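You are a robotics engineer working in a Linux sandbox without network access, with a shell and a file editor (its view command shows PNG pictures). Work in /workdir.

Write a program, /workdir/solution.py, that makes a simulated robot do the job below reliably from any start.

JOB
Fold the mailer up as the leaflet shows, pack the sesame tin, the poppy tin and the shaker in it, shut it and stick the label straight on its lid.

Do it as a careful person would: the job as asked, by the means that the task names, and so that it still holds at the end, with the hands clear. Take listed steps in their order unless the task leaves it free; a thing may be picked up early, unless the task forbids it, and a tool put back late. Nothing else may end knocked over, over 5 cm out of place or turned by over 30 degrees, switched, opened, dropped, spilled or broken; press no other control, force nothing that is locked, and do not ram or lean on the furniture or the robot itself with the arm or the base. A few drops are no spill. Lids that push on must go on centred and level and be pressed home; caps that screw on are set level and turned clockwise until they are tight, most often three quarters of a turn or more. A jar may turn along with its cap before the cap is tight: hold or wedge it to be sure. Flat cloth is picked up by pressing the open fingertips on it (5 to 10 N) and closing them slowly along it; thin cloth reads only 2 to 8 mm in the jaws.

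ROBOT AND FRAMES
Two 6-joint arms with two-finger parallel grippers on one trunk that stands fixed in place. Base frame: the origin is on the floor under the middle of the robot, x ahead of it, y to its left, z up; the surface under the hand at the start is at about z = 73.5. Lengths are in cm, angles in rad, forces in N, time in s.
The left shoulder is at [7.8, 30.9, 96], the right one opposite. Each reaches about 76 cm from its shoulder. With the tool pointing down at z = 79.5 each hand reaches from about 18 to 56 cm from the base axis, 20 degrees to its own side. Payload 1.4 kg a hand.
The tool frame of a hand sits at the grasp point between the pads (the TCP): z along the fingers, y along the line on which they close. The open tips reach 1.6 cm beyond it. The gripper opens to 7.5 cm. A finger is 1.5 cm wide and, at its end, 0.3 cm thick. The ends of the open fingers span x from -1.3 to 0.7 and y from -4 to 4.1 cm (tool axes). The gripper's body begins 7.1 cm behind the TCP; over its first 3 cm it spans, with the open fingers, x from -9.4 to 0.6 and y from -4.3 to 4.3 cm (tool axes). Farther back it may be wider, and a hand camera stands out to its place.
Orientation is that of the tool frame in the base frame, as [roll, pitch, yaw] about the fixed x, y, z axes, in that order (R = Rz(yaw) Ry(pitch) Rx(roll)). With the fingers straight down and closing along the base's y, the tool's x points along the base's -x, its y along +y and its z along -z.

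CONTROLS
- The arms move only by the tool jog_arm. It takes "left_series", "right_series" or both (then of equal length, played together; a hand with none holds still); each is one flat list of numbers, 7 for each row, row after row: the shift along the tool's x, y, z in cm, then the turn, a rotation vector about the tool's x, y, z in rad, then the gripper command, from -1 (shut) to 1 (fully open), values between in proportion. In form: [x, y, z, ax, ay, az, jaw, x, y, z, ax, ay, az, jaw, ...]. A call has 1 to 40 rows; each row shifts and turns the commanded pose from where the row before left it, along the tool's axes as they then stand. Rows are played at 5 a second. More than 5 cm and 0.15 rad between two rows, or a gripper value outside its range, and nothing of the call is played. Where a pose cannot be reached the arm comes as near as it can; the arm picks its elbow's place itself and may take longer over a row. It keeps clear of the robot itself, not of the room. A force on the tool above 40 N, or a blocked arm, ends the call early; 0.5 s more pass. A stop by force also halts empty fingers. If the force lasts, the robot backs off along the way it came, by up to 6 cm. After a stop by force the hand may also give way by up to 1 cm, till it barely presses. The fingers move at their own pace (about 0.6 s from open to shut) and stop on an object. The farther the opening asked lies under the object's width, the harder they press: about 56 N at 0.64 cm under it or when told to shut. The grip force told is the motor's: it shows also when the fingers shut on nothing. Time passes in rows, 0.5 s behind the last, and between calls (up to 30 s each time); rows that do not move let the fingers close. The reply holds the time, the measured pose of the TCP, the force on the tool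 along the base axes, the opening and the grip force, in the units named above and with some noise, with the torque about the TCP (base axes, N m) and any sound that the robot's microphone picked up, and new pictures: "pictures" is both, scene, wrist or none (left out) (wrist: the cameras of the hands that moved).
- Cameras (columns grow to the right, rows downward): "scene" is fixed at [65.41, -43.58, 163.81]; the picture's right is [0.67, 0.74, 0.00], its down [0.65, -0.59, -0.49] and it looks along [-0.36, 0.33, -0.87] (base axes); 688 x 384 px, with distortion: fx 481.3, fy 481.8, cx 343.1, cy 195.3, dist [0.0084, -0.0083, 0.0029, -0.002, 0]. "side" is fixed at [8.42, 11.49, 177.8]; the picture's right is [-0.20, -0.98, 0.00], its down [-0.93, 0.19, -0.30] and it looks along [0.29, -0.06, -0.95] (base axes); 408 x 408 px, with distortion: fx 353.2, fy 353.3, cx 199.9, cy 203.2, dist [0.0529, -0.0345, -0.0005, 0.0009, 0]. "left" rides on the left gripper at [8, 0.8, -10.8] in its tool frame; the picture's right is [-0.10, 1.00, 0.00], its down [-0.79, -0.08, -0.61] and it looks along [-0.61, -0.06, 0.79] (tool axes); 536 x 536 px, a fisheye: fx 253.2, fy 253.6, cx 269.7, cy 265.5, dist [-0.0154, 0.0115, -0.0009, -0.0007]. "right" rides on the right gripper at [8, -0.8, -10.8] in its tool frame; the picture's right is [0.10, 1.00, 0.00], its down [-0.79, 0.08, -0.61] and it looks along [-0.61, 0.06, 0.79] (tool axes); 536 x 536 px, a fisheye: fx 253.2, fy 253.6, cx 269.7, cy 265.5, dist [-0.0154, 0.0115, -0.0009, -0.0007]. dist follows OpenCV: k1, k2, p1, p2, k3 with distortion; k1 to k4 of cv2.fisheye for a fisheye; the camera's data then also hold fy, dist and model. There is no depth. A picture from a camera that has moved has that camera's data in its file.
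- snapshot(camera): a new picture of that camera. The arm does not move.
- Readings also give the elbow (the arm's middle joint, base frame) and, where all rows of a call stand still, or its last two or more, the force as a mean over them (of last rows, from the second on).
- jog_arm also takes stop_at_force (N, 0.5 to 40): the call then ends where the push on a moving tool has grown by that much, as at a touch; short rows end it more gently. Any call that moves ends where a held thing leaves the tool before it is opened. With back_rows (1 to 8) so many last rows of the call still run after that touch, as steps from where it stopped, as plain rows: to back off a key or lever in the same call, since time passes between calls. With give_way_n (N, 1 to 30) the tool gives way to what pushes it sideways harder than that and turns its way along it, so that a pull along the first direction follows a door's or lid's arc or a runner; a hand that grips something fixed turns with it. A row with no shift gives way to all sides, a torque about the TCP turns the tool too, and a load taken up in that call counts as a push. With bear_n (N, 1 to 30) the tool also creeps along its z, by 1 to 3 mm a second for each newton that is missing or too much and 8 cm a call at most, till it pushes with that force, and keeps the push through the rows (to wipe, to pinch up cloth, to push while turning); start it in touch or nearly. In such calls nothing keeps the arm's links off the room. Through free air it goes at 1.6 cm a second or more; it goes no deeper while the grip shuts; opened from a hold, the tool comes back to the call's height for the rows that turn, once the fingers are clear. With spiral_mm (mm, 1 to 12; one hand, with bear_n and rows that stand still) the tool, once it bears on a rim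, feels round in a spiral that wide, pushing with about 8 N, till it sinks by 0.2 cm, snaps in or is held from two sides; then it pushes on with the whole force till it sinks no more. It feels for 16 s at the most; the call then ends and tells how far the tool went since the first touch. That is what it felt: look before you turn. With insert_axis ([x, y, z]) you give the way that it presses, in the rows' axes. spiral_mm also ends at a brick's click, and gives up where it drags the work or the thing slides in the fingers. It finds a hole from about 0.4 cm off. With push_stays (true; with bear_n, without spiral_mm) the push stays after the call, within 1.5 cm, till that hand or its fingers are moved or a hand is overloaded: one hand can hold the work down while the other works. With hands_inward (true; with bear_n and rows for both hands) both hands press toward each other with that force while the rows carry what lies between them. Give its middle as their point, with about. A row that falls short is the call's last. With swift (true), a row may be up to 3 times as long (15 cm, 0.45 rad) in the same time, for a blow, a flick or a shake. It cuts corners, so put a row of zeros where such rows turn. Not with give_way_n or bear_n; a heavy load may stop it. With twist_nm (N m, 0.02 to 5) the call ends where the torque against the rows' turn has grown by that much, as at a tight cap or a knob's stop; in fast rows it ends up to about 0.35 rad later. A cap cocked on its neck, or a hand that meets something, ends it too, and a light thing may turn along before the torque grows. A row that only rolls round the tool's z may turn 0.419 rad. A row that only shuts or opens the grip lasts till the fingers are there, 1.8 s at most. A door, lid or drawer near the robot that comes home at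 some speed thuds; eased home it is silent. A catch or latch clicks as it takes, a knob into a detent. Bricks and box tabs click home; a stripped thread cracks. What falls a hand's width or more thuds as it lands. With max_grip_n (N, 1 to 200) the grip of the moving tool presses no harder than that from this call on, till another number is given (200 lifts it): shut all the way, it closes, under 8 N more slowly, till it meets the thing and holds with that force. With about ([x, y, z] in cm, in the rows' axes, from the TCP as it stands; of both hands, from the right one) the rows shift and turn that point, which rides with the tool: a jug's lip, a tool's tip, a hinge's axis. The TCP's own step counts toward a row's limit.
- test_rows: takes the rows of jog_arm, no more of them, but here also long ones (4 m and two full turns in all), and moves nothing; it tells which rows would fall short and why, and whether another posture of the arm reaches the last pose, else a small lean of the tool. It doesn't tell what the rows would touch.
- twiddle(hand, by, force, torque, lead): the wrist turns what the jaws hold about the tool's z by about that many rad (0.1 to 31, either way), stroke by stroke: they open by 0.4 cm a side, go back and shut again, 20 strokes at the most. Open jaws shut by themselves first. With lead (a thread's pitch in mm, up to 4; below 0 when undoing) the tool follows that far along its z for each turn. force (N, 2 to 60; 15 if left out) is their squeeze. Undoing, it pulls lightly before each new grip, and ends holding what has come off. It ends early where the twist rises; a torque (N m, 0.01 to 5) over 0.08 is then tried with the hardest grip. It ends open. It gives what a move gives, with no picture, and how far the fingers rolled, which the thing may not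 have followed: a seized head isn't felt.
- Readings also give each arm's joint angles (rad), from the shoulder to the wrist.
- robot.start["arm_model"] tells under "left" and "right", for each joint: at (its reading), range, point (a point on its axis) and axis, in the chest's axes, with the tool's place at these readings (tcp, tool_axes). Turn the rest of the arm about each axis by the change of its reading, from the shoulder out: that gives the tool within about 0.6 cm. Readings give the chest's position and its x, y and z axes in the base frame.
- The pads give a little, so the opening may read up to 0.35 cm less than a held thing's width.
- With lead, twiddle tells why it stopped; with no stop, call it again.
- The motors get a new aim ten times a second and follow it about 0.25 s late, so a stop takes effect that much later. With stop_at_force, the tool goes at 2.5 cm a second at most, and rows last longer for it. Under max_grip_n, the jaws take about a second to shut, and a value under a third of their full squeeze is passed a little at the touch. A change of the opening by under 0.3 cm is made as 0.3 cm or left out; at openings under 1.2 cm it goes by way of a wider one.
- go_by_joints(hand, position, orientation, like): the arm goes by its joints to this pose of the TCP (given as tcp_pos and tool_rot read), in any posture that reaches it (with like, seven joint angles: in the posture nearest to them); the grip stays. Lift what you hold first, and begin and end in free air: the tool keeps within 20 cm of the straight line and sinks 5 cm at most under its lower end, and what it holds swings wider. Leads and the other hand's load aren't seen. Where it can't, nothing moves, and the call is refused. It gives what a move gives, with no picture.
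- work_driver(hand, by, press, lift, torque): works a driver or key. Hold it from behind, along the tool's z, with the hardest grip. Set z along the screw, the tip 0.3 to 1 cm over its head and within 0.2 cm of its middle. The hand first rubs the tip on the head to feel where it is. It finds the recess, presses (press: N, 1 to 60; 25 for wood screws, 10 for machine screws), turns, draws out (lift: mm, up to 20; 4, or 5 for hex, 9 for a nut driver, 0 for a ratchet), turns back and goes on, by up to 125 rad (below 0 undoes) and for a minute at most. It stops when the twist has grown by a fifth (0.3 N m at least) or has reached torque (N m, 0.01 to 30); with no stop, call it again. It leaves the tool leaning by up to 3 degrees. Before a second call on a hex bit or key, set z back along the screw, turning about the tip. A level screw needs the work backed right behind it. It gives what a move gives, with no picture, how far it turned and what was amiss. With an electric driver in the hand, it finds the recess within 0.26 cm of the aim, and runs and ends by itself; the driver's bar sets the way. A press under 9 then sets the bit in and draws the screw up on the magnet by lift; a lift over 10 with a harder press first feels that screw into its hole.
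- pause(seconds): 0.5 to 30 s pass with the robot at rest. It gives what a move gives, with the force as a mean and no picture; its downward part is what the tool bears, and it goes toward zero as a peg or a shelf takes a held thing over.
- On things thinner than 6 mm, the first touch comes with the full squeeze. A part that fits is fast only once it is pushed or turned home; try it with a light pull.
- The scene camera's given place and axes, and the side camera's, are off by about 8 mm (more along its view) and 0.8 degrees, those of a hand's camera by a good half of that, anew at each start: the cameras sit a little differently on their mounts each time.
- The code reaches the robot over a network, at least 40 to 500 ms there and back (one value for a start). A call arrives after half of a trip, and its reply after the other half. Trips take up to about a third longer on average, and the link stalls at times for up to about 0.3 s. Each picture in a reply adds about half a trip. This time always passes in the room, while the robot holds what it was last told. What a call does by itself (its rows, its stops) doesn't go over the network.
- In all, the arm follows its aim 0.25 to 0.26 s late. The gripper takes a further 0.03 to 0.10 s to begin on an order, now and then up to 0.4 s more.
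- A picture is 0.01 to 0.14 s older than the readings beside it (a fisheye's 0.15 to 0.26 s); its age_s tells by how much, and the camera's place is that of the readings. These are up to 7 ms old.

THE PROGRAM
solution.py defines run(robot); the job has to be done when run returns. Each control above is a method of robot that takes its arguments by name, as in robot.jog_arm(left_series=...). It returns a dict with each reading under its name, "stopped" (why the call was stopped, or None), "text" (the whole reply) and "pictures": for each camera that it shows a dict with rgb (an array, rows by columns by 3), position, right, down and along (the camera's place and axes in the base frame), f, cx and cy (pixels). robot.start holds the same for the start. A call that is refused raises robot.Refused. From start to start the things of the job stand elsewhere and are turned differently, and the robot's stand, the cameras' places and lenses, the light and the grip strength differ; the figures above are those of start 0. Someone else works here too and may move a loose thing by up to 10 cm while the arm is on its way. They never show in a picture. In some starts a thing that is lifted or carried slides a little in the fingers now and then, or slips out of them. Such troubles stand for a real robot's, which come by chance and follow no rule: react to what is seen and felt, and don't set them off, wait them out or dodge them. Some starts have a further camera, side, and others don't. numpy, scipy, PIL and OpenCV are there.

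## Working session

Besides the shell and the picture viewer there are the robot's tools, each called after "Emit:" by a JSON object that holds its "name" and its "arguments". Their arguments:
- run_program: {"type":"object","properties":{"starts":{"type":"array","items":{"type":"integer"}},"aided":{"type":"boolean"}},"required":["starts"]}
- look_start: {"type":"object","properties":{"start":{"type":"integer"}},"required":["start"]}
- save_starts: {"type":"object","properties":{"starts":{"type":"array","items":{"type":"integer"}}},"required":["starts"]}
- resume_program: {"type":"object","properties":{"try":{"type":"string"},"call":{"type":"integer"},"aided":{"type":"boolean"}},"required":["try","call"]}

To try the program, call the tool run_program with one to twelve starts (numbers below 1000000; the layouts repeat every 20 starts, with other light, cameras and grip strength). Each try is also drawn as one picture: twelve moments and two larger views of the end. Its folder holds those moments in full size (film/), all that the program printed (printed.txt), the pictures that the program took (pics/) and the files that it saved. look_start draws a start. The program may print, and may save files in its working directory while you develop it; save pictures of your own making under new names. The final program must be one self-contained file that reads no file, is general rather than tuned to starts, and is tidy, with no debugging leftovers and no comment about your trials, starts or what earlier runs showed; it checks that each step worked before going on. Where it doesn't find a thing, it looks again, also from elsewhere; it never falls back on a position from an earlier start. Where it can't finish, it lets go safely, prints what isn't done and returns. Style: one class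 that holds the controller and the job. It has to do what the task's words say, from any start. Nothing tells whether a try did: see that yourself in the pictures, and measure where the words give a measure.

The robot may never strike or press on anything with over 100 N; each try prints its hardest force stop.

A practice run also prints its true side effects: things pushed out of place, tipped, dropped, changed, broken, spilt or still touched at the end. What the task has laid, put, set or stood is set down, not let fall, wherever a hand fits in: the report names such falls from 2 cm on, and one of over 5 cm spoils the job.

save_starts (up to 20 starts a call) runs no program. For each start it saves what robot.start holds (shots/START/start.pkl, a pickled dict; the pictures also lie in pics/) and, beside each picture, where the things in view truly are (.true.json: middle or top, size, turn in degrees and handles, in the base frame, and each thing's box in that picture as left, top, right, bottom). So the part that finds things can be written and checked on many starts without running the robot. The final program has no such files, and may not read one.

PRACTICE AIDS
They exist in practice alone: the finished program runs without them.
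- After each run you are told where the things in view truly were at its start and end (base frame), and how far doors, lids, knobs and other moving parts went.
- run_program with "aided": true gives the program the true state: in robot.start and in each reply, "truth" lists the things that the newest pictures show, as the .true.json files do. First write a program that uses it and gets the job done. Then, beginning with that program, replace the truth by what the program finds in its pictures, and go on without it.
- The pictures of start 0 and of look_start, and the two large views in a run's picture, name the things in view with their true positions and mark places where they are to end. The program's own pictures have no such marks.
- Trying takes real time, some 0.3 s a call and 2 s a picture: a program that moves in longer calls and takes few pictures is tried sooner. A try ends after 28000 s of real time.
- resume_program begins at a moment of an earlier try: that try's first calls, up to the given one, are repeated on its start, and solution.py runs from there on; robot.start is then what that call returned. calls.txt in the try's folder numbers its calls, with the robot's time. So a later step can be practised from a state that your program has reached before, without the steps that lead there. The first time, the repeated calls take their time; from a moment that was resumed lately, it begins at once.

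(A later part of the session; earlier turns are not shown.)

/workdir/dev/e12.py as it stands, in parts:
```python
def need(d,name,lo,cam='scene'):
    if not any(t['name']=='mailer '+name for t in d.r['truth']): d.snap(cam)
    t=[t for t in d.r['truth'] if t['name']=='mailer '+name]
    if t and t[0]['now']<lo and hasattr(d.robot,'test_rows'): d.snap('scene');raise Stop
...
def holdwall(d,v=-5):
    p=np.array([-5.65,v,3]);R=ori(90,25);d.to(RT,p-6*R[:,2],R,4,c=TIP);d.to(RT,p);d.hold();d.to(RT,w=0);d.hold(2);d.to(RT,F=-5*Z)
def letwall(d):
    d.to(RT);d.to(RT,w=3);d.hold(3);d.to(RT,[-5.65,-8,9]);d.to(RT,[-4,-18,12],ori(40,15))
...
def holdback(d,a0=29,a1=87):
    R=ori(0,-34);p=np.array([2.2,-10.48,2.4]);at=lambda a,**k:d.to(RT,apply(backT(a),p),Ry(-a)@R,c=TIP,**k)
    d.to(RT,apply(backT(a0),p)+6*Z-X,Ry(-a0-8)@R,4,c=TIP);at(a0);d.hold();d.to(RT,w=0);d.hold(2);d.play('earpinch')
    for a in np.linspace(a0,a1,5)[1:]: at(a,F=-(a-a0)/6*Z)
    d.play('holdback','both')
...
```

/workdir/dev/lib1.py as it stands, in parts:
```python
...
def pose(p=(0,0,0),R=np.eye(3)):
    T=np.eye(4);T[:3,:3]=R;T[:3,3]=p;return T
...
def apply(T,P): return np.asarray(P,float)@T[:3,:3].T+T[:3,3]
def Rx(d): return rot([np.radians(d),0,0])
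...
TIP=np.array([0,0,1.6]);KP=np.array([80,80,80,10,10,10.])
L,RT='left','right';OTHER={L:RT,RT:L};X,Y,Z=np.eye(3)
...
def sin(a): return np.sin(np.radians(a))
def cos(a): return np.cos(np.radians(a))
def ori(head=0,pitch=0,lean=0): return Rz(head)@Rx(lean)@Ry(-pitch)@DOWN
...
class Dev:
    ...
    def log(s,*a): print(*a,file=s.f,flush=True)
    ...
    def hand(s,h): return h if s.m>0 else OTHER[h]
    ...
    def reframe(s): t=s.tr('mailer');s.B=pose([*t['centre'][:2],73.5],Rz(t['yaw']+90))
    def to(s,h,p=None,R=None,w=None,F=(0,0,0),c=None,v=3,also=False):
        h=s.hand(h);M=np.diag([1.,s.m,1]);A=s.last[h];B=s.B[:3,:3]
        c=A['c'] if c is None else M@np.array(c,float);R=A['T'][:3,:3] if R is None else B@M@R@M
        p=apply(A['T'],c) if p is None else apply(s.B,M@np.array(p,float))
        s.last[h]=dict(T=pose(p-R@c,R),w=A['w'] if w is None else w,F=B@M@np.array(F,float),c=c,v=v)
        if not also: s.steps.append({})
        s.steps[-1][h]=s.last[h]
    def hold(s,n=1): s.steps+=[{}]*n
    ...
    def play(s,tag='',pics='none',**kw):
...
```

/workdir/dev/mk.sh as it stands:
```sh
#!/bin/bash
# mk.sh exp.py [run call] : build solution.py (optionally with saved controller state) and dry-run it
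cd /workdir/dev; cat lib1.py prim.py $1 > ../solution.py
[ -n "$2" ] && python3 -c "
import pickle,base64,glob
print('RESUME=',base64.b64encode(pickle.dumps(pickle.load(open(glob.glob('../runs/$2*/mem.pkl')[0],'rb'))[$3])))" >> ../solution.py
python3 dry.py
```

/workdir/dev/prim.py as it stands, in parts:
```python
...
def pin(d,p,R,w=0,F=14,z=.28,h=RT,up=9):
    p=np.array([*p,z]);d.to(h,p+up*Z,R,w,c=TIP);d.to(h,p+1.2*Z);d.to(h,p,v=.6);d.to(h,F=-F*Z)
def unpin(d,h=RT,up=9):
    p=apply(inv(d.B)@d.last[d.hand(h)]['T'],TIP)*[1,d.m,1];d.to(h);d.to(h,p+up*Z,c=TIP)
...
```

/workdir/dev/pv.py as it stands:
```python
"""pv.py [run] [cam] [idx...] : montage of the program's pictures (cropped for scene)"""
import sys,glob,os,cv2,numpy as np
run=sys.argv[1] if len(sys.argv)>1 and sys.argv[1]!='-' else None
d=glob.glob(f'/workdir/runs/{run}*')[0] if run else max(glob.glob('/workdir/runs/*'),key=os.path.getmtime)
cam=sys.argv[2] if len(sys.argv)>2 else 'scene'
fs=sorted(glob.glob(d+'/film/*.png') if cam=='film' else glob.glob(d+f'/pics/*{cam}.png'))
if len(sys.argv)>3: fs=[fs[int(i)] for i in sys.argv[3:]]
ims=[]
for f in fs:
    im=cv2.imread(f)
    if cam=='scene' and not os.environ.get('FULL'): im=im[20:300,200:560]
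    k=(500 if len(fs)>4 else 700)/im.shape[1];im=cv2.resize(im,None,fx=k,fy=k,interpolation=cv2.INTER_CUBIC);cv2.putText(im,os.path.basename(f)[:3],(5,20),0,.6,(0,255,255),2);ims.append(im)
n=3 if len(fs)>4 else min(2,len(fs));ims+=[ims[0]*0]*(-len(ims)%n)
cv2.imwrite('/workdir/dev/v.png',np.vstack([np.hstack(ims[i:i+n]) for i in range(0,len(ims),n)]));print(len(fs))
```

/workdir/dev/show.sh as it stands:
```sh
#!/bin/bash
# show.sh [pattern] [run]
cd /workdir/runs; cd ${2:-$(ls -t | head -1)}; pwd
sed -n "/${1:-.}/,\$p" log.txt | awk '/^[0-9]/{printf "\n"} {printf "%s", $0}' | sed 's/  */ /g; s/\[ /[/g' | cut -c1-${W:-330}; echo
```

```bash
cd /workdir/dev; ./show.sh; python3 pv.py - left -5 -4 -3 -2 -1
```

```text
/workdir/runs/034_start16

56 t 220 r [0.1 -1.1 9.3] e [0.1 -0.1 -0. ] F [0 0 -4] w 0.0 M=[36.4,3.9,73.6]-1/0
57 earpinch t 224 r [5.6 -10.6 3.2] e [-0.2 -0.1 -0.2] F [-2 -1 0] w 0.2 M=[36.6,3.6,73.7]-1/0 RBE=90
58 holdback t 226 r [2.9 -10.3 2.4] e [-0.4 0.2 -0. ] F [1 0 15] w 0.2 BW=83 M=[36.3,3.7,73.9]-2/2 RBE=88 RFE=97 ROW=1
59 pass1 t 232 l [-2. 12.8 5.6] e [-1.5 -2.4 0.8] F [0 1 -1] w 7.5 r [2.8 -9.5 2.3] e [-0.8 0.7 -0.2] F [2 -2 10] w 0.2 LIW=122 LOW=10 M=[35.3,4.0,74.0]2/2 RBE=91 RFE=101
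60 under t 234 l [-1.8 11.6 3.2] e [-1.3 -4.1 2.3] F [-4 -7 5] w 7.4 LIW=142 LOW=-6 M=[35.1,4.1,74.0]2/1 ROW=2
61 upright t 238 l [-1.6 8.2 5. ] e [-1.1 -2.8 1.3] F [-1 1 -1] w 7.5 FW=89 LBE=113 LFE=97 M=[34.7,4.3,74.1]4/2 RBE=92 RFE=102
62 half t 240 l [-1.6 8.8 4. ] e [-1.1 -2.2 0.4] F [-1 0 -2] w 3.0 LBE=89 LFE=90 LIW=80 LOW=0 M=[34.5,4.3,74.1]4/2 RFE=103
63 more t 241 l [-1. 8.1 3.7] e [-0.5 -2.9 0.3] F [-6 4 2] w 1.5 BW=84 FW=90 M=[34.5,4.3,74.1]5/2
64 squeeze t 243 l [-0.8 8. 3.4] e [-0.3 -2.5 0.2] F [-1 0 0] w 0.0 
65 press t 244 l [-3.7 9.7 1.3] e [-3.2 -0.8 -1.9] F [0 2 3] w 0.0 LBE=87 LFE=64 LWT=9 M=[34.0,4.3,74.0]6/2 RBE=93 RFE=104
66 open t 246 l [-1.3 10.3 2.7] e [-0.8 -0.2 -0.5] F [0 -2 -1] w 3.0 r [2.6 -9.2 2.2] e [-1. 1. -0.3] F [2 2 9] w 0.2 LBE=60 LFE=77 M=[34.4,4.2,74.0]5/2

5
```

View /workdir/dev/v.png

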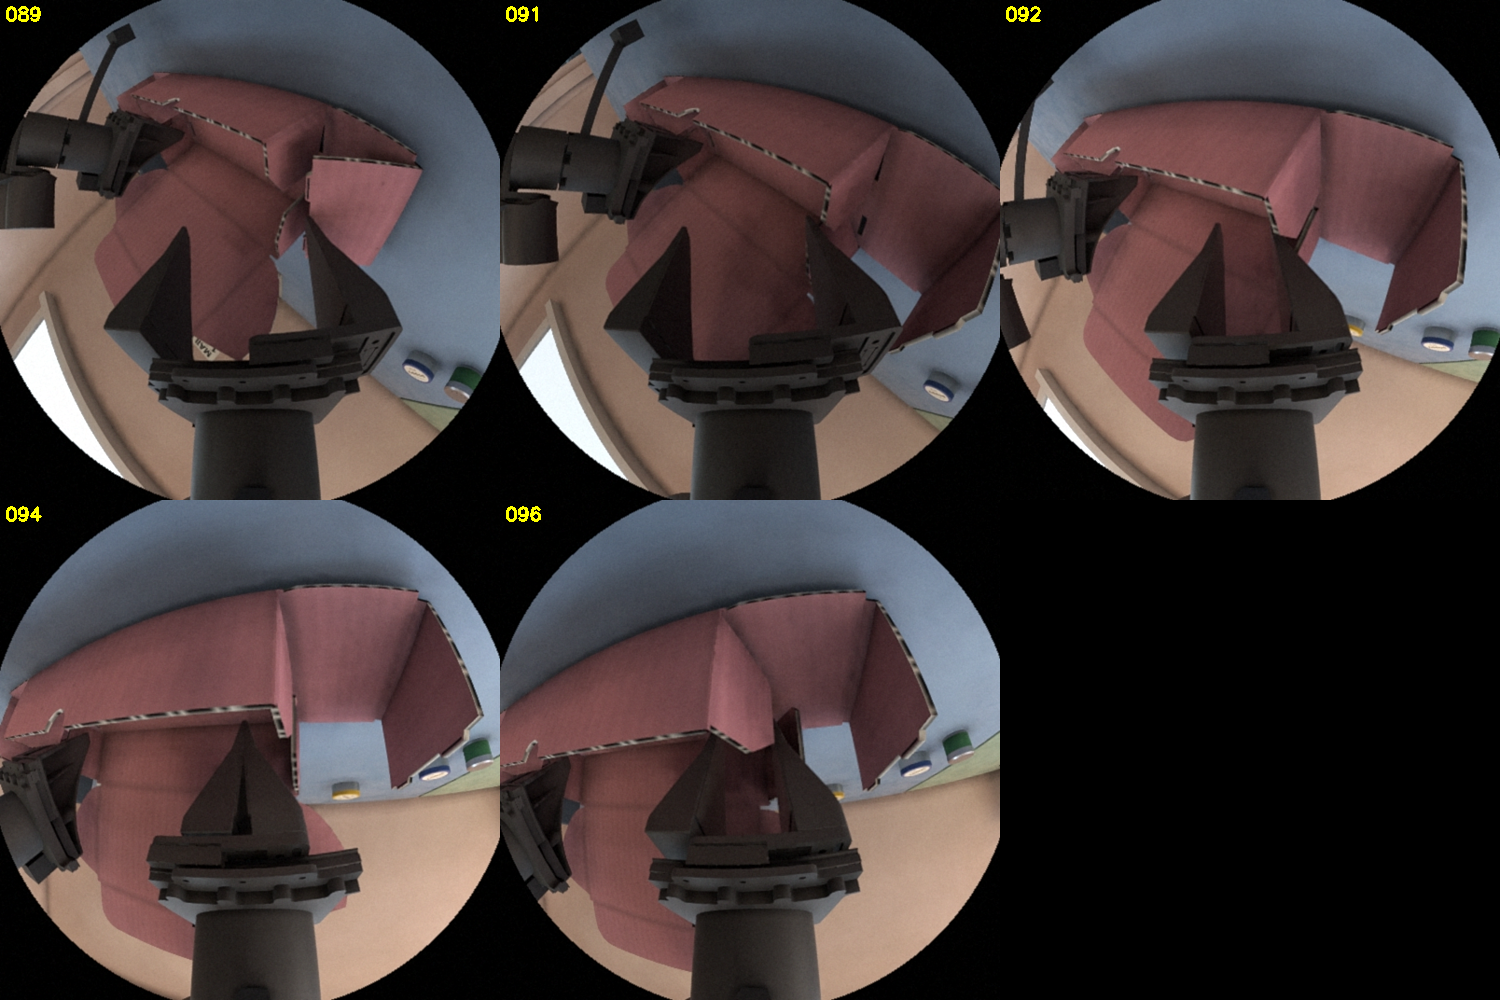

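```bash
cd /workdir/dev; sed '/^def roll/,$d' e11.py > e12.py; cat >> e12.py <<'EOF'
def sideT(a): return pose([0,10.83,.14],Rx(a))
def raiseside(d):
    at=lambda a,t=2.8,**k:d.to(L,apply(sideT(a),[-1,6.3,t]),ori(0,20,a*.85),c=TIP,**k)
    at(0,9,w=4);at(0);d.hold();d.to(L,w=0);d.hold(2)
    for a in(14,28,42): at(a,F=-a/12*Y,v=1.2)
    d.hold(12);d.play('raise','both')
    at(20);d.to(L,w=3);d.hold(3);at(20,9);d.play('free','scene')
def roll(d,u=-.5,P=30):
    def at(y,z,w,lean,**k): d.to(L,[u,y,z],ori(0,P,-lean),w,c=[0,w/2,1.6],**k)
    def pol(a,r,t,H,**k): at(10.83+r*cos(a)-t*sin(a),.14+r*sin(a)+t*cos(a),7.5,42,F=-H*Y,**k)
    F0=d.last[d.hand(RT)]['F'][2]*Z
    at(19,9,7.5,42);at(18,.8,7.5,42);at(15.5,.7,7.5,42,v=1);d.play('under','wrist')
    for a in(20,35,50,65,78,90): pol(a,np.interp(a,[20,65],[4.8,3.6]),-.2-np.interp(a,[20,50],[.8,0]),a/16,v=1)
    d.to(RT,F=F0+3*Y,also=True);d.hold(5);d.play('upright','both');need(d,'left outer wall',70)
    for lean in(42,35,24): at(11,3.6,.8+5.6*sin(lean),lean,F=-5*Y-2*Z)
    d.play('half','both')
    for lean in(13,6): at(11,3.4,.8+6*sin(lean),lean,F=-5*Y-2*Z)
    d.play('more');at(11,3.2,1,0,F=-4*Y-2*Z);d.to(L,w=0,c=TIP,F=-4*Y-2*Z);d.hold(2);d.play('squeeze','both')
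    d.to(L,F=-3*Y-12*Z);d.play('press');d.to(L);d.to(RT,F=F0,also=True);d.to(L,w=3);d.hold(2);d.play('open','both')
def job(d):
    raiseside(d);unpin(d);d.play();d.reframe()
    holdback(d,40);d.reframe();roll(d)
EOF
./mk.sh e12.py 033 55
```

```text
56 raise wrist-wrist:1.2
58  wrist-wrist:0.8
66 press lcam-plate:0.4
calls 12 time 32
```

Emit:
{"name": "resume_program", "arguments": {"try": "033_start16", "call": 55, "aided": true}}

```text
start 16: the program ran to its end; ended at 245 s after 9 calls; force stops 0; side effects: gift box right front ear is still touched; gift box right back ear is still touched; gift box left side is still touched; gift box left inner is still touched; picture: runs/035_start16/film.png
truly, at the start (base frame, cm): mailer middle [28.3, -1.7, 73.6], turned -89.0 degrees; sesame tin middle [66.3, 25.2, 74.7], turned -146.0 degrees; mailer inside top [28.7, -1.7, 73.8], turned -89.0 degrees; poppy tin middle [54.9, 18.0, 74.7], turned -46.0 degrees; shaker middle [45.6, 27.9, 75.2], turned 151.0 degrees; label middle [48.3, -29.9, 81.0], turned -102.0 degrees; mailer left inner wall middle [27.8, 18.5, 73.6], turned to 0.0 degrees (shut 90.0, open 0.0); mailer left wall top middle [27.9, 15.3, 73.6], turned to 0.0 degrees (shut 90.0, open 0.0); mailer left back ear middle [36.4, 11.5, 73.6], turned to 0.0 degrees (shut 90.0, open 0.0); mailer left outer wall middle [28.0, 12.1, 73.6], turned to 0.0 degrees (shut 90.0, open 0.0); mailer left lid wing middle [45.0, 10.5, 73.6], turned to 0.0 degrees (shut 90.0, open 0.0); mailer right outer wall middle [28.6, -15.4, 73.6], turned to 0.0 degrees (shut 90.0, open 0.0); mailer right front ear middle [20.2, -14.9, 73.6], turned to -0.0 degrees (shut 90.0, open 0.0); mailer front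 wall middle [19.8, -1.9, 73.6], turned to -0.0 degrees (shut 90.0, open 0.0); mailer right wall top middle [28.7, -18.7, 73.6], turned to 0.0 degrees (shut 90.0, open 0.0); mailer left front ear middle [19.6, 11.1, 73.6], turned to -0.0 degrees (shut 90.0, open 0.0)
truly, at the end (base frame, cm): mailer middle [34.9, 2.3, 73.8], turned -85.0 degrees; sesame tin middle [66.3, 25.2, 74.7], turned -146.0 degrees; mailer inside top [35.3, 2.4, 73.9], turned -85.0 degrees; poppy tin middle [54.1, 37.3, 74.7], turned -22.0 degrees; shaker middle [47.3, 41.2, 75.2], turned 170.0 degrees; label middle [48.3, -29.9, 81.0], turned -102.0 degrees; mailer right back ear middle [39.2, -7.5, 76.9], turned to 96.5 degrees (shut 90.0, open 0.0); mailer left inner wall middle [33.9, 12.2, 77.2], turned to 127.4 degrees (shut 90.0, open 0.0); mailer left wall top middle [33.8, 12.8, 79.8], turned to 44.3 degrees (shut 90.0, open 0.0); mailer left outer wall middle [33.9, 13.1, 76.7], turned to 90.5 degrees (shut 90.0, open 0.0); mailer left front ear middle [30.8, 12.5, 76.5], turned to 90.2 degrees (shut 90.0, open 0.0); mailer right outer wall middle [36.2, -11.4, 73.9], turned to 0.6 degrees (shut 90.0, open 0.0); mailer left back ear middle [37.3, 13.1, 76.8], turned to 90.0 degrees (shut 90.0, open 0.0); mailer right front ear middle [32.5, -7.8, 76.5], turned to 104.1 degrees (shut 90.0, open 0.0); mailer right inner wall middle [36.4, -14.5, 77.4], turned to 11.1 degrees (shut 90.0, open 0.0); mailer right wall top middle [36.4, -14.3, 74.2], turned to 75.8 degrees (shut 90.0, open 0.0)
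truly, parts that move: mailer left inner wall turns from 90 (shut) to 0 (open) degrees: 0 at the start, 0 to 127.5 on the way, 127.4 at the end; mailer left wall top turns from 90 (shut) to 0 (open) degrees: 0 at the start, 0 to 44.3 on the way, 44.3 at the end; mailer left back ear turns from 90 (shut) to 0 (open) degrees: 0 at the start, 0 to 92.2 on the way, 90 at the end; mailer left outer wall turns from 90 (shut) to 0 (open) degrees: 0 at the start, 0 to 90.6 on the way, 90.5 at the end; mailer left lid wing turns from 90 (shut) to 0 (open) degrees: 0 at the start, 0 to 0 on the way, 0 at the end; mailer right outer wall turns from 90 (shut) to 0 (open) degrees: 0 at the start, 0 to 0.7 on the way, 0.6 at the end; mailer right front ear turns from 90 (shut) to 0 (open) degrees: -0 at the start, -0 to 104.1 on the way, 104.1 at the end; mailer front wall turns from 90 (shut) to 0 (open) degrees: -0 at the start, -0 to 87.9 on the way, 87.9 at the end
```

```bash
cd /workdir/dev; ./show.sh; python3 pv.py - left
```

```text
/workdir/runs/035_start16

56 raise t 224 left hand SHORT: row 20 (row 20: the arm would meet the other arm; short by 0.4 cm and 0.0 the left forearm leant on something, up to 29 N l [-1.4 14.7 6.1] e [-0.4 1.1 -0.3] F [-2 19 5] w 0.2 LIW=71 LOW=36 LWT=9 M=[36.6,3.9,73.6]-1/0 ROW=1
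57 free t 226 the left forearm leant on something, up to 27 N stopped in row 10 (right hand): the arm was blocked (hand on something outside); the comma l [-0.4 15.1 6.2] e [0.6 1.5 -4.6] F [2 2 0] w 3.0 LIW=80 LOW=14 M=[36.7,3.9,73.6]-1/0
58 t 228 the right forearm leant on something, up to 12 N r [-2.1 -3.4 8. ] e [-2.2 -2.5 -1.9] F [-2 -3 -5] w 0.0 
59 earpinch t 231 the right forearm leant on something, up to 5 N r [5.3 -11. 3. ] e [-0.5 -0.5 -0.4] F [-2 -2 -1] w 0.2 M=[36.4,3.0,73.7]1/1 RBE=92
60 holdback t 234 r [2.4 -10.8 2.1] e [-0.9 -0.3 -0.3] F [1 0 14] w 0.2 LOW=13 M=[35.5,3.0,73.8]1/2 RBE=91 RFE=97
61 under t 237 l [-0.8 15.4 0.4] e [-0.3 -0.1 -0.3] F [-1 5 5] w 7.5 LOW=17 RFE=98
62 upright t 241 l [-1. 11. 3.4] e [-0.5 -0. -0.3] F [-1 9 0] w 7.5 r [3.3 -10. 2.1] e [-1. -0.3 -0.4] F [1 -2 14] w 0.2 LBE=92 LIW=79 LOW=91 M=[35.5,2.9,73.8]1/2 RBE=92
63 half t 243 l [-2.2 10. 3.3] e [-1.7 -1. -0.3] F [-3 4 0] w 3.1 LIW=121 LWT=14 M=[34.7,2.2,73.7]5/1 RBE=96 RFE=104
64 more t 245 stopped in row 4 (left hand): the held thing left the tool; the commanded pose is now the l [-2.3 10.2 3.2] e [-1.8 -0.8 -0.2] F [0 0 0] w 1.2 LBE=90 LFE=90 LIW=128 LOW=90 LWT=44 M=[34.9,2.3,73.8]5/1 RBE=97

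4
```

View /workdir/dev/v.png

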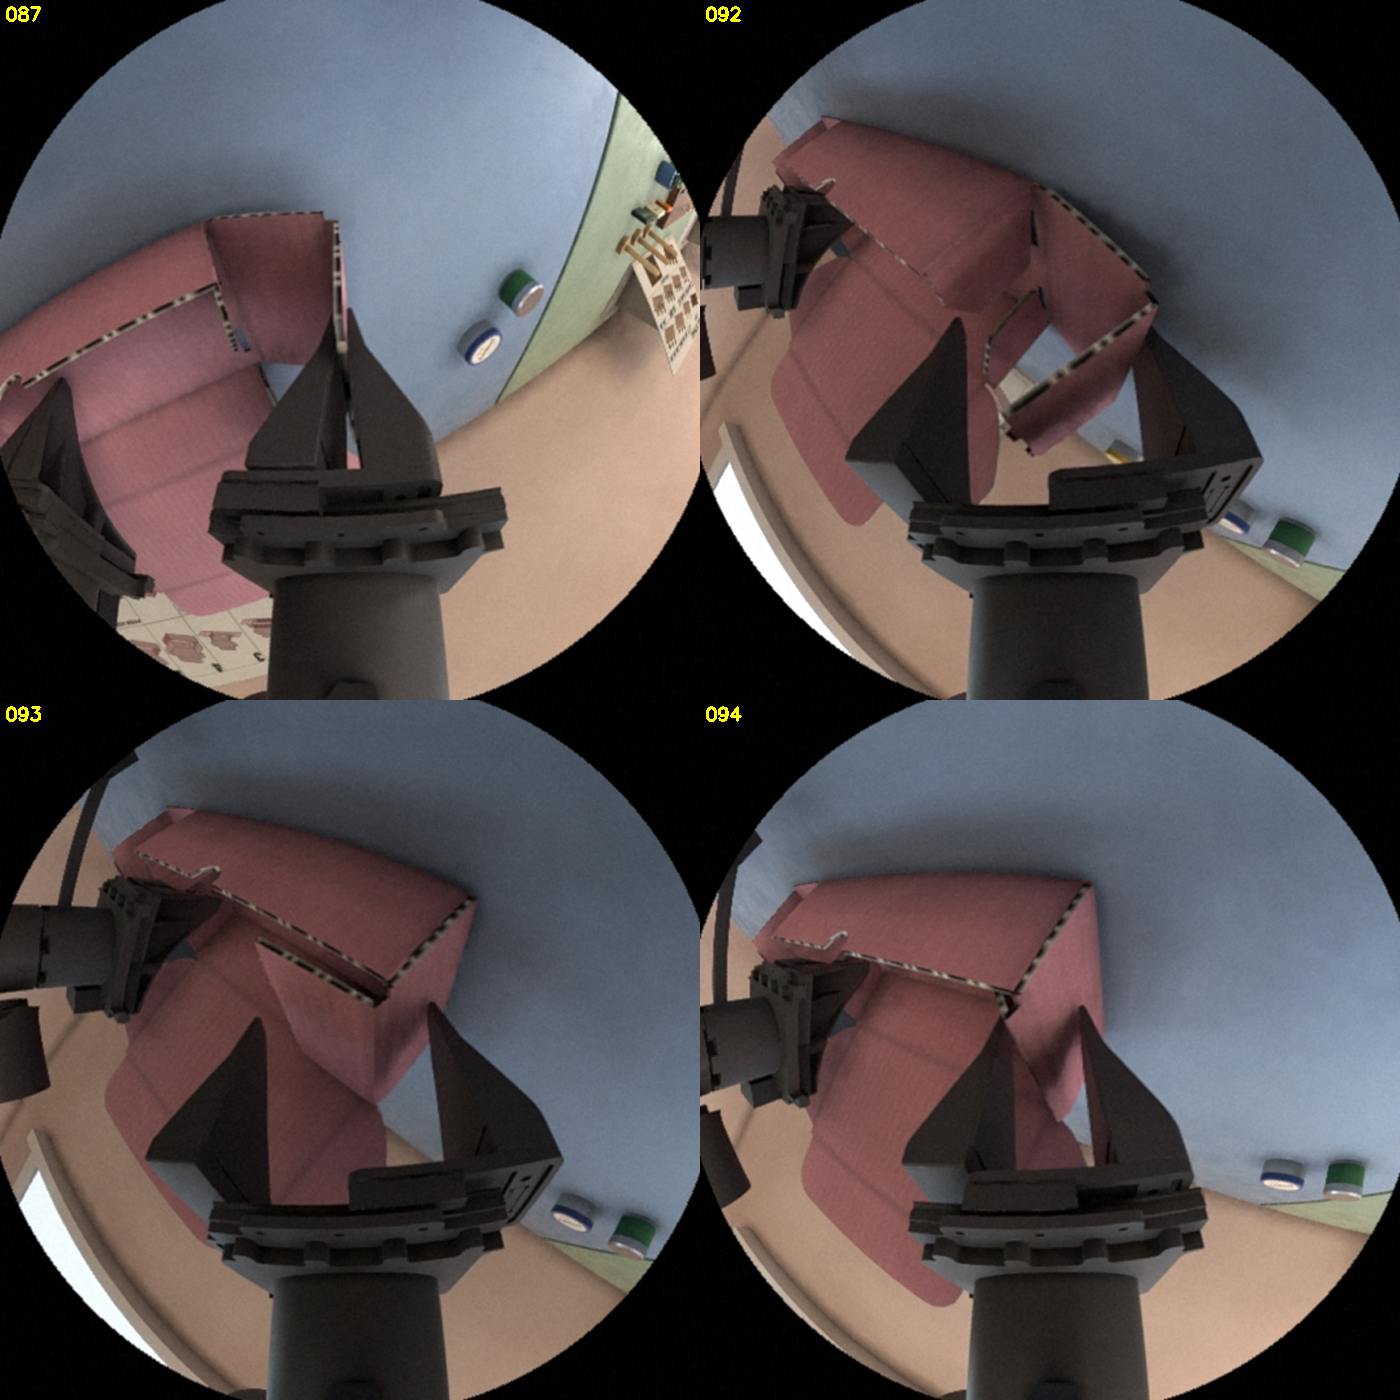

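```bash
cd /workdir/dev; sed '/^def job/,$d' e12.py > e13.py; cat >> e13.py <<'EOF'
def job(d):
    d.reframe();d.to(L,[-.5,10.5,3.2],ori(0,30,0),1.2,c=TIP);d.to(RT,F=-8*Z,also=True);d.play('align','scene')
    d.to(L,w=0);d.hold(2);d.play('squeeze','both');d.log(d.r['text'])
    d.to(L,F=-12*Z);d.play('press');d.to(L);d.to(L,w=3);d.hold(2);d.play('open','both')
    d.to(RT,w=3);d.hold(3);d.to(RT,[-2,-10.5,9],ori(0,45));d.to(RT,[-3,-20,12],ori(0,30));d.to(L,[-3,10.5,9]);d.to(L,[-3,20,12]);d.play('free','both')
EOF
./mk.sh e13.py 035 64
```

```text
65 align lcam-plate:1.1
67 press lcam-plate:0.0
68 open lcam-plate:0.3
69 free rcam-plate:0.4
calls 5 time 10
```

Emit:
{"name": "resume_program", "arguments": {"try": "035_start16", "call": 64, "aided": true}}

```text
start 16: the program ran to its end; ended at 252 s after 5 calls; force stops 0; side effects: gift box left inner is still touched; picture: runs/036_start16/film.png
truly, at the start (base frame, cm): mailer middle [28.3, -1.7, 73.6], turned -89.0 degrees; sesame tin middle [66.3, 25.2, 74.7], turned -146.0 degrees; mailer inside top [28.7, -1.7, 73.8], turned -89.0 degrees; poppy tin middle [54.9, 18.0, 74.7], turned -46.0 degrees; shaker middle [45.6, 27.9, 75.2], turned 151.0 degrees; label middle [48.3, -29.9, 81.0], turned -102.0 degrees; mailer left inner wall middle [27.8, 18.5, 73.6], turned to 0.0 degrees (shut 90.0, open 0.0); mailer left wall top middle [27.9, 15.3, 73.6], turned to 0.0 degrees (shut 90.0, open 0.0); mailer left back ear middle [36.4, 11.5, 73.6], turned to 0.0 degrees (shut 90.0, open 0.0); mailer left outer wall middle [28.0, 12.1, 73.6], turned to 0.0 degrees (shut 90.0, open 0.0); mailer left lid wing middle [45.0, 10.5, 73.6], turned to 0.0 degrees (shut 90.0, open 0.0);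 mailer right outer wall middle [28.6, -15.4, 73.6], turned to 0.0 degrees (shut 90.0, open 0.0); mailer right front ear middle [20.2, -14.9, 73.6], turned to -0.0 degrees (shut 90.0, open 0.0); mailer front wall middle [19.8, -1.9, 73.6], turned to -0.0 degrees (shut 90.0, open 0.0); mailer right wall top middle [28.7, -18.7, 73.6], turned to 0.0 degrees (shut 90.0, open 0.0); mailer left front ear middle [19.6, 11.1, 73.6], turned to -0.0 degrees (shut 90.0, open 0.0)
truly, at the end (base frame, cm): mailer middle [34.2, 3.0, 73.6], turned -87.0 degrees; sesame tin middle [66.3, 25.2, 74.7], turned -146.0 degrees; mailer inside top [34.6, 3.1, 73.8], turned -87.0 degrees; poppy tin middle [54.1, 37.3, 74.7], turned -22.0 degrees; shaker middle [47.3, 41.2, 75.2], turned 170.0 degrees; label middle [48.3, -29.9, 81.0], turned -102.0 degrees; mailer left inner wall middle [33.8, 12.1, 77.5], turned to 113.2 degrees (shut 90.0, open 0.0); mailer left outer wall middle [33.7, 13.9, 76.6], turned to 89.4 degrees (shut 90.0, open 0.0); mailer left wall top middle [33.7, 13.7, 79.7], turned to 36.9 degrees (shut 90.0, open 0.0); mailer left front ear middle [30.5, 13.4, 76.5], turned to 89.8 degrees (shut 90.0, open 0.0); mailer left back ear middle [37.5, 13.7, 76.9], turned to 89.3 degrees (shut 90.0, open 0.0); mailer right front ear middle [31.4, -7.3, 76.5], turned to 96.5 degrees (shut 90.0, open 0.0); mailer right inner wall middle [35.0, -13.9, 77.2], turned to 11.1 degrees (shut 90.0, open 0.0); mailer right back ear middle [38.5, -7.3, 76.9], turned to 89.2 degrees (shut 90.0, open 0.0); mailer right outer wall middle [34.9, -10.7, 73.7], turned to 0.4 degrees (shut 90.0, open 0.0); mailer right wall top middle [35.0, -13.7, 74.0], turned to 75.8 degrees (shut 90.0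, open 0.0)
truly, parts that move: mailer left inner wall turns from 90 (shut) to 0 (open) degrees: 0 at the start, 0 to 127.5 on the way, 113.2 at the end; mailer left wall top turns from 90 (shut) to 0 (open) degrees: 0 at the start, 0 to 56.1 on the way, 36.9 at the end; mailer left back ear turns from 90 (shut) to 0 (open) degrees: 0 at the start, 0 to 92.2 on the way, 89.3 at the end; mailer left outer wall turns from 90 (shut) to 0 (open) degrees: 0 at the start, 0 to 90.6 on the way, 89.4 at the end; mailer left lid wing turns from 90 (shut) to 0 (open) degrees: 0 at the start, 0 to 0 on the way, 0 at the end; mailer right outer wall turns from 90 (shut) to 0 (open) degrees: 0 at the start, 0 to 0.7 on the way, 0.4 at the end; mailer right front ear turns from 90 (shut) to 0 (open) degrees: -0 at the start, -0 to 104.1 on the way, 96.5 at the end; mailer front wall turns from 90 (shut) to 0 (open) degrees: -0 at the start, -0 to 87.9 on the way, 87.9 at the end
```

```bash
cd /workdir/dev; W=900 ./show.sh; python3 pv.py - left; cp v.png v2.png; python3 pv.py - scene -1 -2; python3 -c "
import cv2,numpy as np
a=cv2.imread('v2.png');b=cv2.imread('v.png');a[700:700+b.shape[0],700:]=b[:,:700];cv2.imwrite('v.png',cv2.resize(a,None,fx=.8,fy=.8))"
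```

```text
/workdir/runs/036_start16

65 align t 246 l [-0.8 10.1 3.3] e [-0.3 -0.4 0.1] F [-2 2 3] w 1.3 r [3.3 -9.6 2. ] e [-0.2 0.2 -0.2] F [5 3 5] w 0.2 LIW=126 M=[34.8,2.3,73.7]5/0 RBE=96 RFE=103
66 squeeze t 248 l [-0.7 10.3 3.3] e [-0.2 -0.2 0.1] F [-1 1 2] w 0.8 LIW=124 LOW=91 LWT=54time: 247.8left_tcp_pos: [32.25, 12.26, 78.19]left_tool_rot: [3.105, 0.506, 3.06]left_wrist_force: [-1.3, 1.3, 1.5]left_mean force: [-2.3, 1.7, 2.41]left_ft_torque: [0.42, -0.1, 0.22]left_width: 0.81left_grasp_force: 56.3left_joint angles: [0.686, 0.293, 0.0, 2.409, 0.03, 1.881, 0.548]left_elbow: [13.52, 23.89, 121.29]right_tcp_pos: [37.46, -7.15, 76.16]right_tool_rot: [-3.142, 0.864, 3.135]right_wrist_force: [4.5, 4.4, 4.7]right_mean force: [5.28, 4.31, 4.14]right_ft_torque: [-0.34, 0.75, -0.44]right_width: 0.22right_grasp_force: 60.2right_joint angles: [0.813, 0.541, 0.0, 2.375, -0.449, 2.161, 0.607]right_elbow: [16.69, -18.7, 118.6]left joints allow a turn about the tool's z of: [2.793, -1.571]chest position: [0.0, -0.0, 96.01]chest axes: [[1.0, 0.0, 0.0001], [0.0, 1.0, 0.0], [-0.0001, 0.0, 1.0]
67 press t 249 left hand SHORT: row 1 (row 1: the arm would meet the robot's body; short by 0.9 cm and 0. l [-0.6 10.2 3.3] e [-0.1 -0.3 0.1] F [1 -2 5] w 0.8 LIW=123 LOW=90 LWT=56
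68 open t 249 left hand SHORT: row 1 (row 1: the arm would meet the robot's body; short by 0.3 cm and 0. l [-0.8 10.3 3.2] e [0. -0. 0.] F [-1 -1 5] w 0.8 
69 free t 252 right hand SHORT: row 8 (row 8: the arm would meet the robot's body; short by 0.3 cm and 0 l [-0.5 8.9 3.5] e [2.5 -11.1 -8.5] F [-1 0 4] w 3.0 r [-2. -9.4 9.1] e [1. 10.6 -2.9] F [4 0 -3] w 2.9 LBE=89 LIW=113 LOW=89 LWT=37 M=[34.2,3.0,73.6]3/0 RBE=89 RFE=96 ROW=0

3
2
```

View /workdir/dev/v.png

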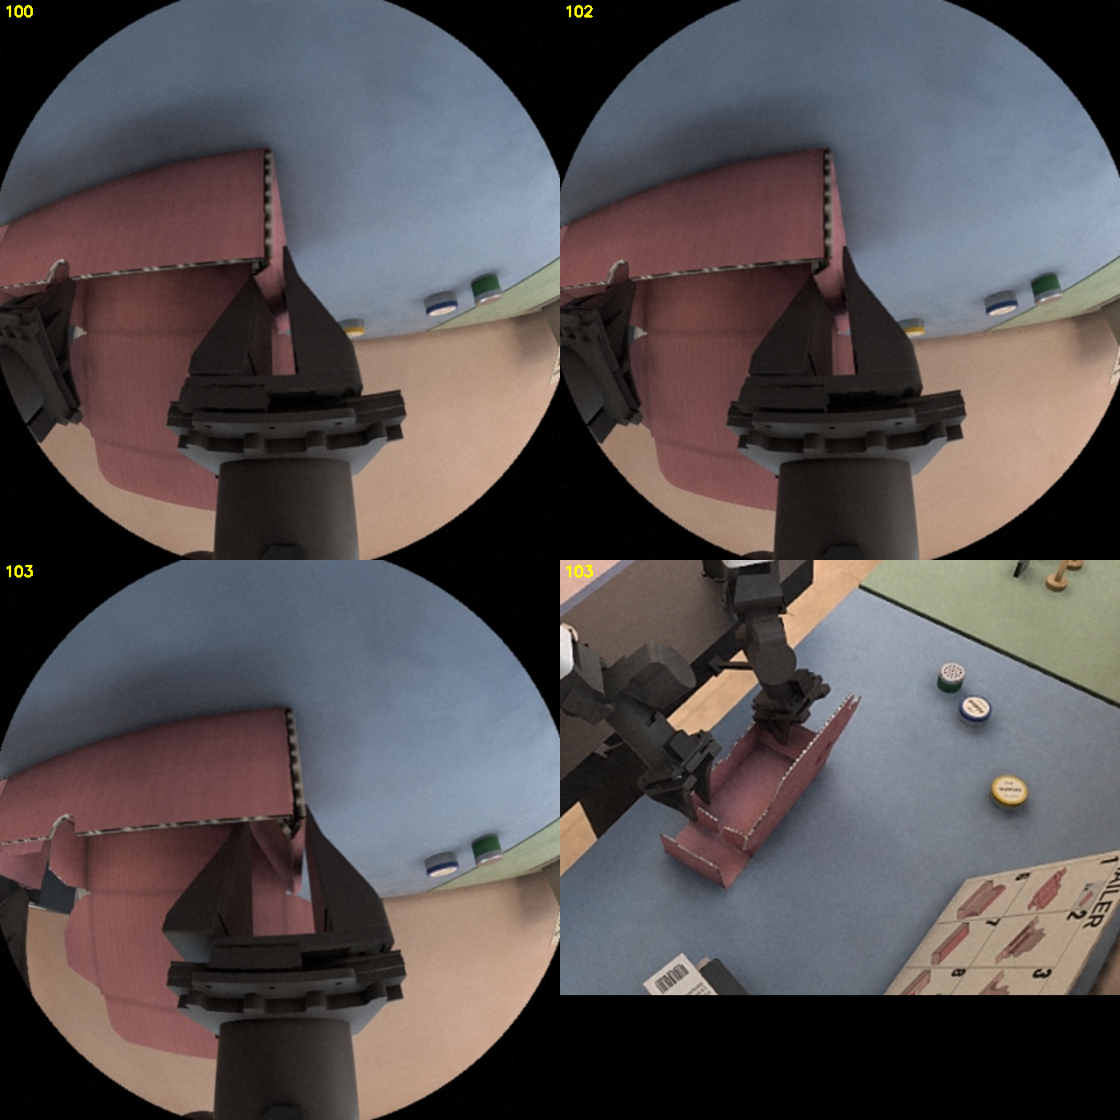

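```bash
cd /workdir/dev
sed '/^def job/,$d' e12.py | sed 's/a\*\.85/a*.6/; s/F=-5\*Y-2\*Z/F=-2*Y-2*Z/; s/F=-4\*Y-2\*Z/F=-1*Y-2*Z/g; s/F=-3\*Y-12\*Z/F=-6*Z/' > e13.py; cat >> e13.py <<'EOF'
def job(d):
    unpin(d);holdwall(d,-2.5);d.B=pose([39.5,6,73.5]);d.to(RT,[-5.65,-2.5,3.3],ori(90,25),v=1);d.to(RT,[-5.65,-2.5,3]);letwall(d);d.play('move','scene');d.reframe()
    d.m=-1;pin(d,(0,-3),ori(0,20,18),F=14);d.play('pin');d.reframe()
    raiseside(d);d.to(L,[-2,20,12],ori(0,20,-10));unpin(d);d.play();d.reframe()
    holdback(d,40);d.reframe();d.bad=-3;roll(d)
EOF
sed -i "s/need(d,'left outer wall',70)/need(d,d.hand(L)+' outer wall',70)/" e13.py; ./mk.sh e13.py 033 55
```

```text
calls 15 time 46
```

Emit:
{"name": "resume_program", "arguments": {"try": "033_start16", "call": 55, "aided": true}}

```text
start 16: the program ran to its end; ended at 259 s after 11 calls; force stops 0; side effects: gift box left front ear is still touched; gift box left back ear is still touched; gift box right side is still touched; gift box right inner is still touched; picture: runs/037_start16/film.png
truly, at the start (base frame, cm): mailer middle [28.3, -1.7, 73.6], turned -89.0 degrees; sesame tin middle [66.3, 25.2, 74.7], turned -146.0 degrees; mailer inside top [28.7, -1.7, 73.8], turned -89.0 degrees; poppy tin middle [54.9, 18.0, 74.7], turned -46.0 degrees; shaker middle [45.6, 27.9, 75.2], turned 151.0 degrees; label middle [48.3, -29.9, 81.0], turned -102.0 degrees; mailer left inner wall middle [27.8, 18.5, 73.6], turned to 0.0 degrees (shut 90.0, open 0.0); mailer left wall top middle [27.9, 15.3, 73.6], turned to 0.0 degrees (shut 90.0, open 0.0); mailer left back ear middle [36.4, 11.5, 73.6], turned to 0.0 degrees (shut 90.0, open 0.0); mailer left outer wall middle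 [28.0, 12.1, 73.6], turned to 0.0 degrees (shut 90.0, open 0.0); mailer left lid wing middle [45.0, 10.5, 73.6], turned to 0.0 degrees (shut 90.0, open 0.0); mailer right outer wall middle [28.6, -15.4, 73.6], turned to 0.0 degrees (shut 90.0, open 0.0); mailer right front ear middle [20.2, -14.9, 73.6], turned to -0.0 degrees (shut 90.0, open 0.0); mailer front wall middle [19.8, -1.9, 73.6], turned to -0.0 degrees (shut 90.0, open 0.0); mailer right wall top middle [28.7, -18.7, 73.6], turned to 0.0 degrees (shut 90.0, open 0.0); mailer left front ear middle [19.6, 11.1, 73.6], turned to -0.0 degrees (shut 90.0, open 0.0)
truly, at the end (base frame, cm): mailer middle [38.4, 6.4, 73.6], turned -92.0 degrees; sesame tin middle [66.3, 25.2, 74.7], turned -146.0 degrees; mailer inside top [38.8, 6.4, 73.8], turned -92.0 degrees; poppy tin middle [54.1, 37.3, 74.7], turned -22.0 degrees; shaker middle [47.3, 41.2, 75.2], turned 170.0 degrees; label middle [48.3, -29.9, 81.0], turned -102.0 degrees; mailer left back ear middle [42.0, 16.7, 76.5], turned to 92.0 degrees (shut 90.0, open 0.0); mailer right inner wall middle [38.0, -3.6, 81.0], turned to 9.2 degrees (shut 90.0, open 0.0); mailer right wall top middle [37.9, -6.3, 79.3], turned to 71.2 degrees (shut 90.0, open 0.0); mailer right front ear middle [34.7, -3.7, 76.5], turned to 96.3 degrees (shut 90.0, open 0.0); mailer right outer wall middle [38.0, -5.5, 76.4], turned to 68.2 degrees (shut 90.0, open 0.0); mailer left outer wall middle [38.8, 20.1, 73.7], turned to 0.8 degrees (shut 90.0, open 0.0); mailer left front ear middle [35.4, 16.7, 76.5], turned to 96.4 degrees (shut 90.0, open 0.0); mailer right back ear middle [41.3, -4.3, 76.5], turned to 88.8 degrees (shut 90.0, open 0.0); mailer left inner wall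 middle [39.0, 23.8, 76.7], turned to 78.8 degrees (shut 90.0, open 0.0); mailer left wall top middle [38.9, 23.4, 73.8], turned to 8.2 degrees (shut 90.0, open 0.0)
truly, parts that move: mailer left inner wall turns from 90 (shut) to 0 (open) degrees: 0 at the start, 0 to 78.8 on the way, 78.8 at the end; mailer left wall top turns from 90 (shut) to 0 (open) degrees: 0 at the start, 0 to 8.3 on the way, 8.2 at the end; mailer left back ear turns from 90 (shut) to 0 (open) degrees: 0 at the start, 0 to 92 on the way, 92 at the end; mailer left outer wall turns from 90 (shut) to 0 (open) degrees: 0 at the start, 0 to 0.8 on the way, 0.8 at the end; mailer left lid wing turns from 90 (shut) to 0 (open) degrees: 0 at the start, 0 to 0.4 on the way, 0.4 at the end; mailer right outer wall turns from 90 (shut) to 0 (open) degrees: 0 at the start, 0 to 68.2 on the way, 68.2 at the end; mailer right front ear turns from 90 (shut) to 0 (open) degrees: -0 at the start, -0 to 96.5 on the way, 96.3 at the end; mailer front wall turns from 90 (shut) to 0 (open) degrees: -0 at the start, -0 to 88 on the way, 87.9 at the end
```

```bash
cd /workdir/dev; ./show.sh; python3 pv.py - scene -4 -3 -2 -1; python3 -c "
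import cv2;cv2.imwrite('v.png',cv2.resize(cv2.imread('v.png'),None,fx=.7,fy=.7))"
```

```text
/workdir/runs/037_start16

56 move t 228 r [-6.1 -4.5 4.7] e [-0.4 -0.2 -0.3] F [-3 -3 0] w 3.0 M=[38.8,6.0,73.6]0/0
57 move t 230 r [-4.2 -18.1 11.9] e [-0.2 -0.1 -0.1] F [0 1 1] w 3.0 
58 pin t 234 l [-0.4 2.9 0.3] e [-0.4 -0.1 0.1] F [1 -1 18] w 0.0 
59 raise t 242 r [-1.5 -13.8 6.3] e [-0.5 -0.2 -0.1] F [-3 -5 0] w 0.2 M=[38.8,5.9,73.6]0/0 RIW=5 ROW=41 RWT=70
60 free t 244 r [-1.2 -13.8 10.6] e [-0.2 -0.1 -0.1] F [-2 -2 -2] w 3.0 RIW=9 ROW=19 RWT=72
61 t 247 l [-0. 2.8 9.2] e [-0. -0.2 -0.1] F [5 -3 -3] w 0.0 r [-2.4 -20.2 11.7] e [-0.4 -0.2 -0.3] F [2 2 0] w 3.0 M=[38.8,5.9,73.7]0/0
62 earpinch t 250 l [5.6 10.4 3.3] e [-0.2 -0. -0. ] F [-3 1 0] w 0.2 M=[38.8,5.5,73.7]0/0
63 holdback t 252 l [3.3 10. 2.5] e [-0.1 -0.5 0.1] F [0 1 12] w 0.2 BW=87 LBE=88 LOW=1 M=[38.9,5.5,73.8]1/1
64 under t 255 r [-0.8 -15.6 0.6] e [-0.3 -0.1 -0.1] F [-5 -3 2] w 7.5 M=[38.9,5.5,73.7]1/0 ROW=18
65 upright t 258 l [3.3 10.8 2.5] e [-0.2 0. 0.1] F [1 2 7] w 0.2 r [-1.9 -11. 3.4] e [-1.4 0. -0.4] F [-2 -6 1] w 7.5 LBE=92 M=[38.4,6.4,73.6]-2/0 ROW=68 RWT=71
66 snap scene 

4
```

View /workdir/dev/v.png

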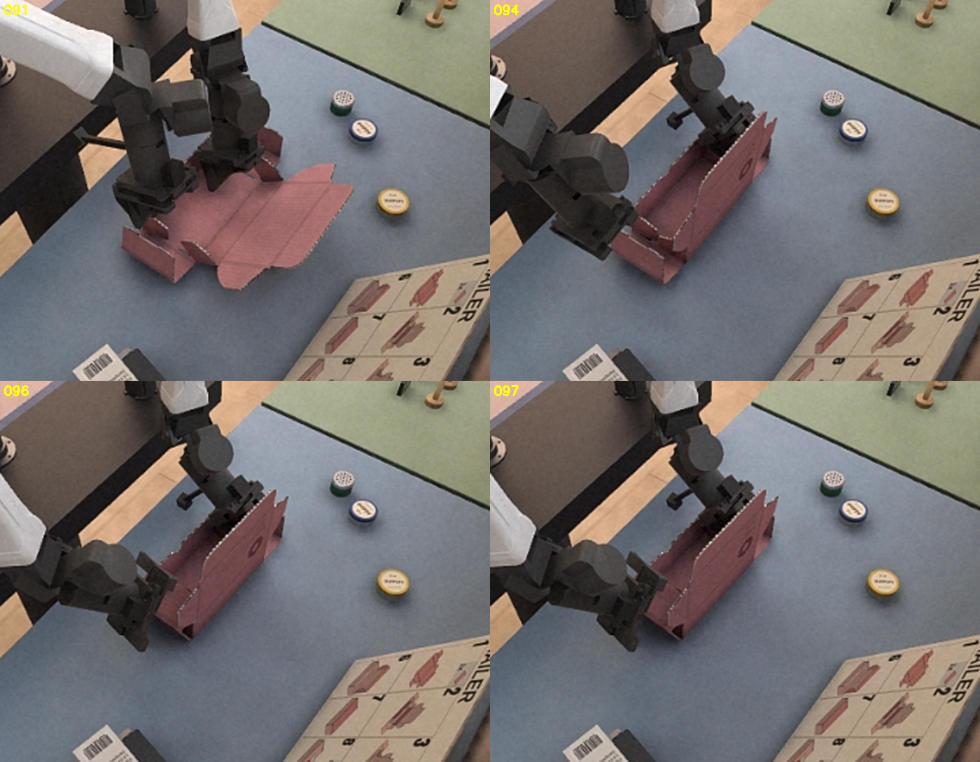

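```bash
cd /workdir/dev; sed '/^def job/,$d' e13.py > e14.py; cat >> e14.py <<'EOF'
def job(d,u=0,P=30):
    d.m=-1;d.bad=-3;d.reframe()
    def at(y,z,w,lean,**k): d.to(L,[u,y,z],ori(0,P,-lean),w,c=[0,w/2,1.6],**k)
    at(11.8,4,7.5,42,F=-1*Y);at(11,4,7.5,42,F=-6*Y);d.to(RT,F=-8*Z+5*Y,also=True);d.hold(4);d.play('upright','both')
    for lean in(42,35,24): at(11,4,.8+5*sin(lean),lean,F=-3*Y-2*Z)
    d.to(RT,F=-8*Z+2*Y,also=True);d.play('half','both')
    at(11,3.8,.8+5*sin(13),13,F=-2*Y-2*Z);d.play('more')
    at(11,3.8,.8+5*sin(5),5,F=-2*Y-2*Z);d.play('more')
    at(11,3.7,.9,0,F=-1*Y-2*Z);d.to(L,w=0,c=TIP,F=-1*Y-2*Z);d.hold(2);d.play('squeeze','both')
    d.to(L);d.to(RT,F=-8*Z,also=True);d.to(L,w=3);d.hold(2);d.play('open','both')
EOF
./mk.sh e14.py 037 66
```

```text
calls 6 time 9
```

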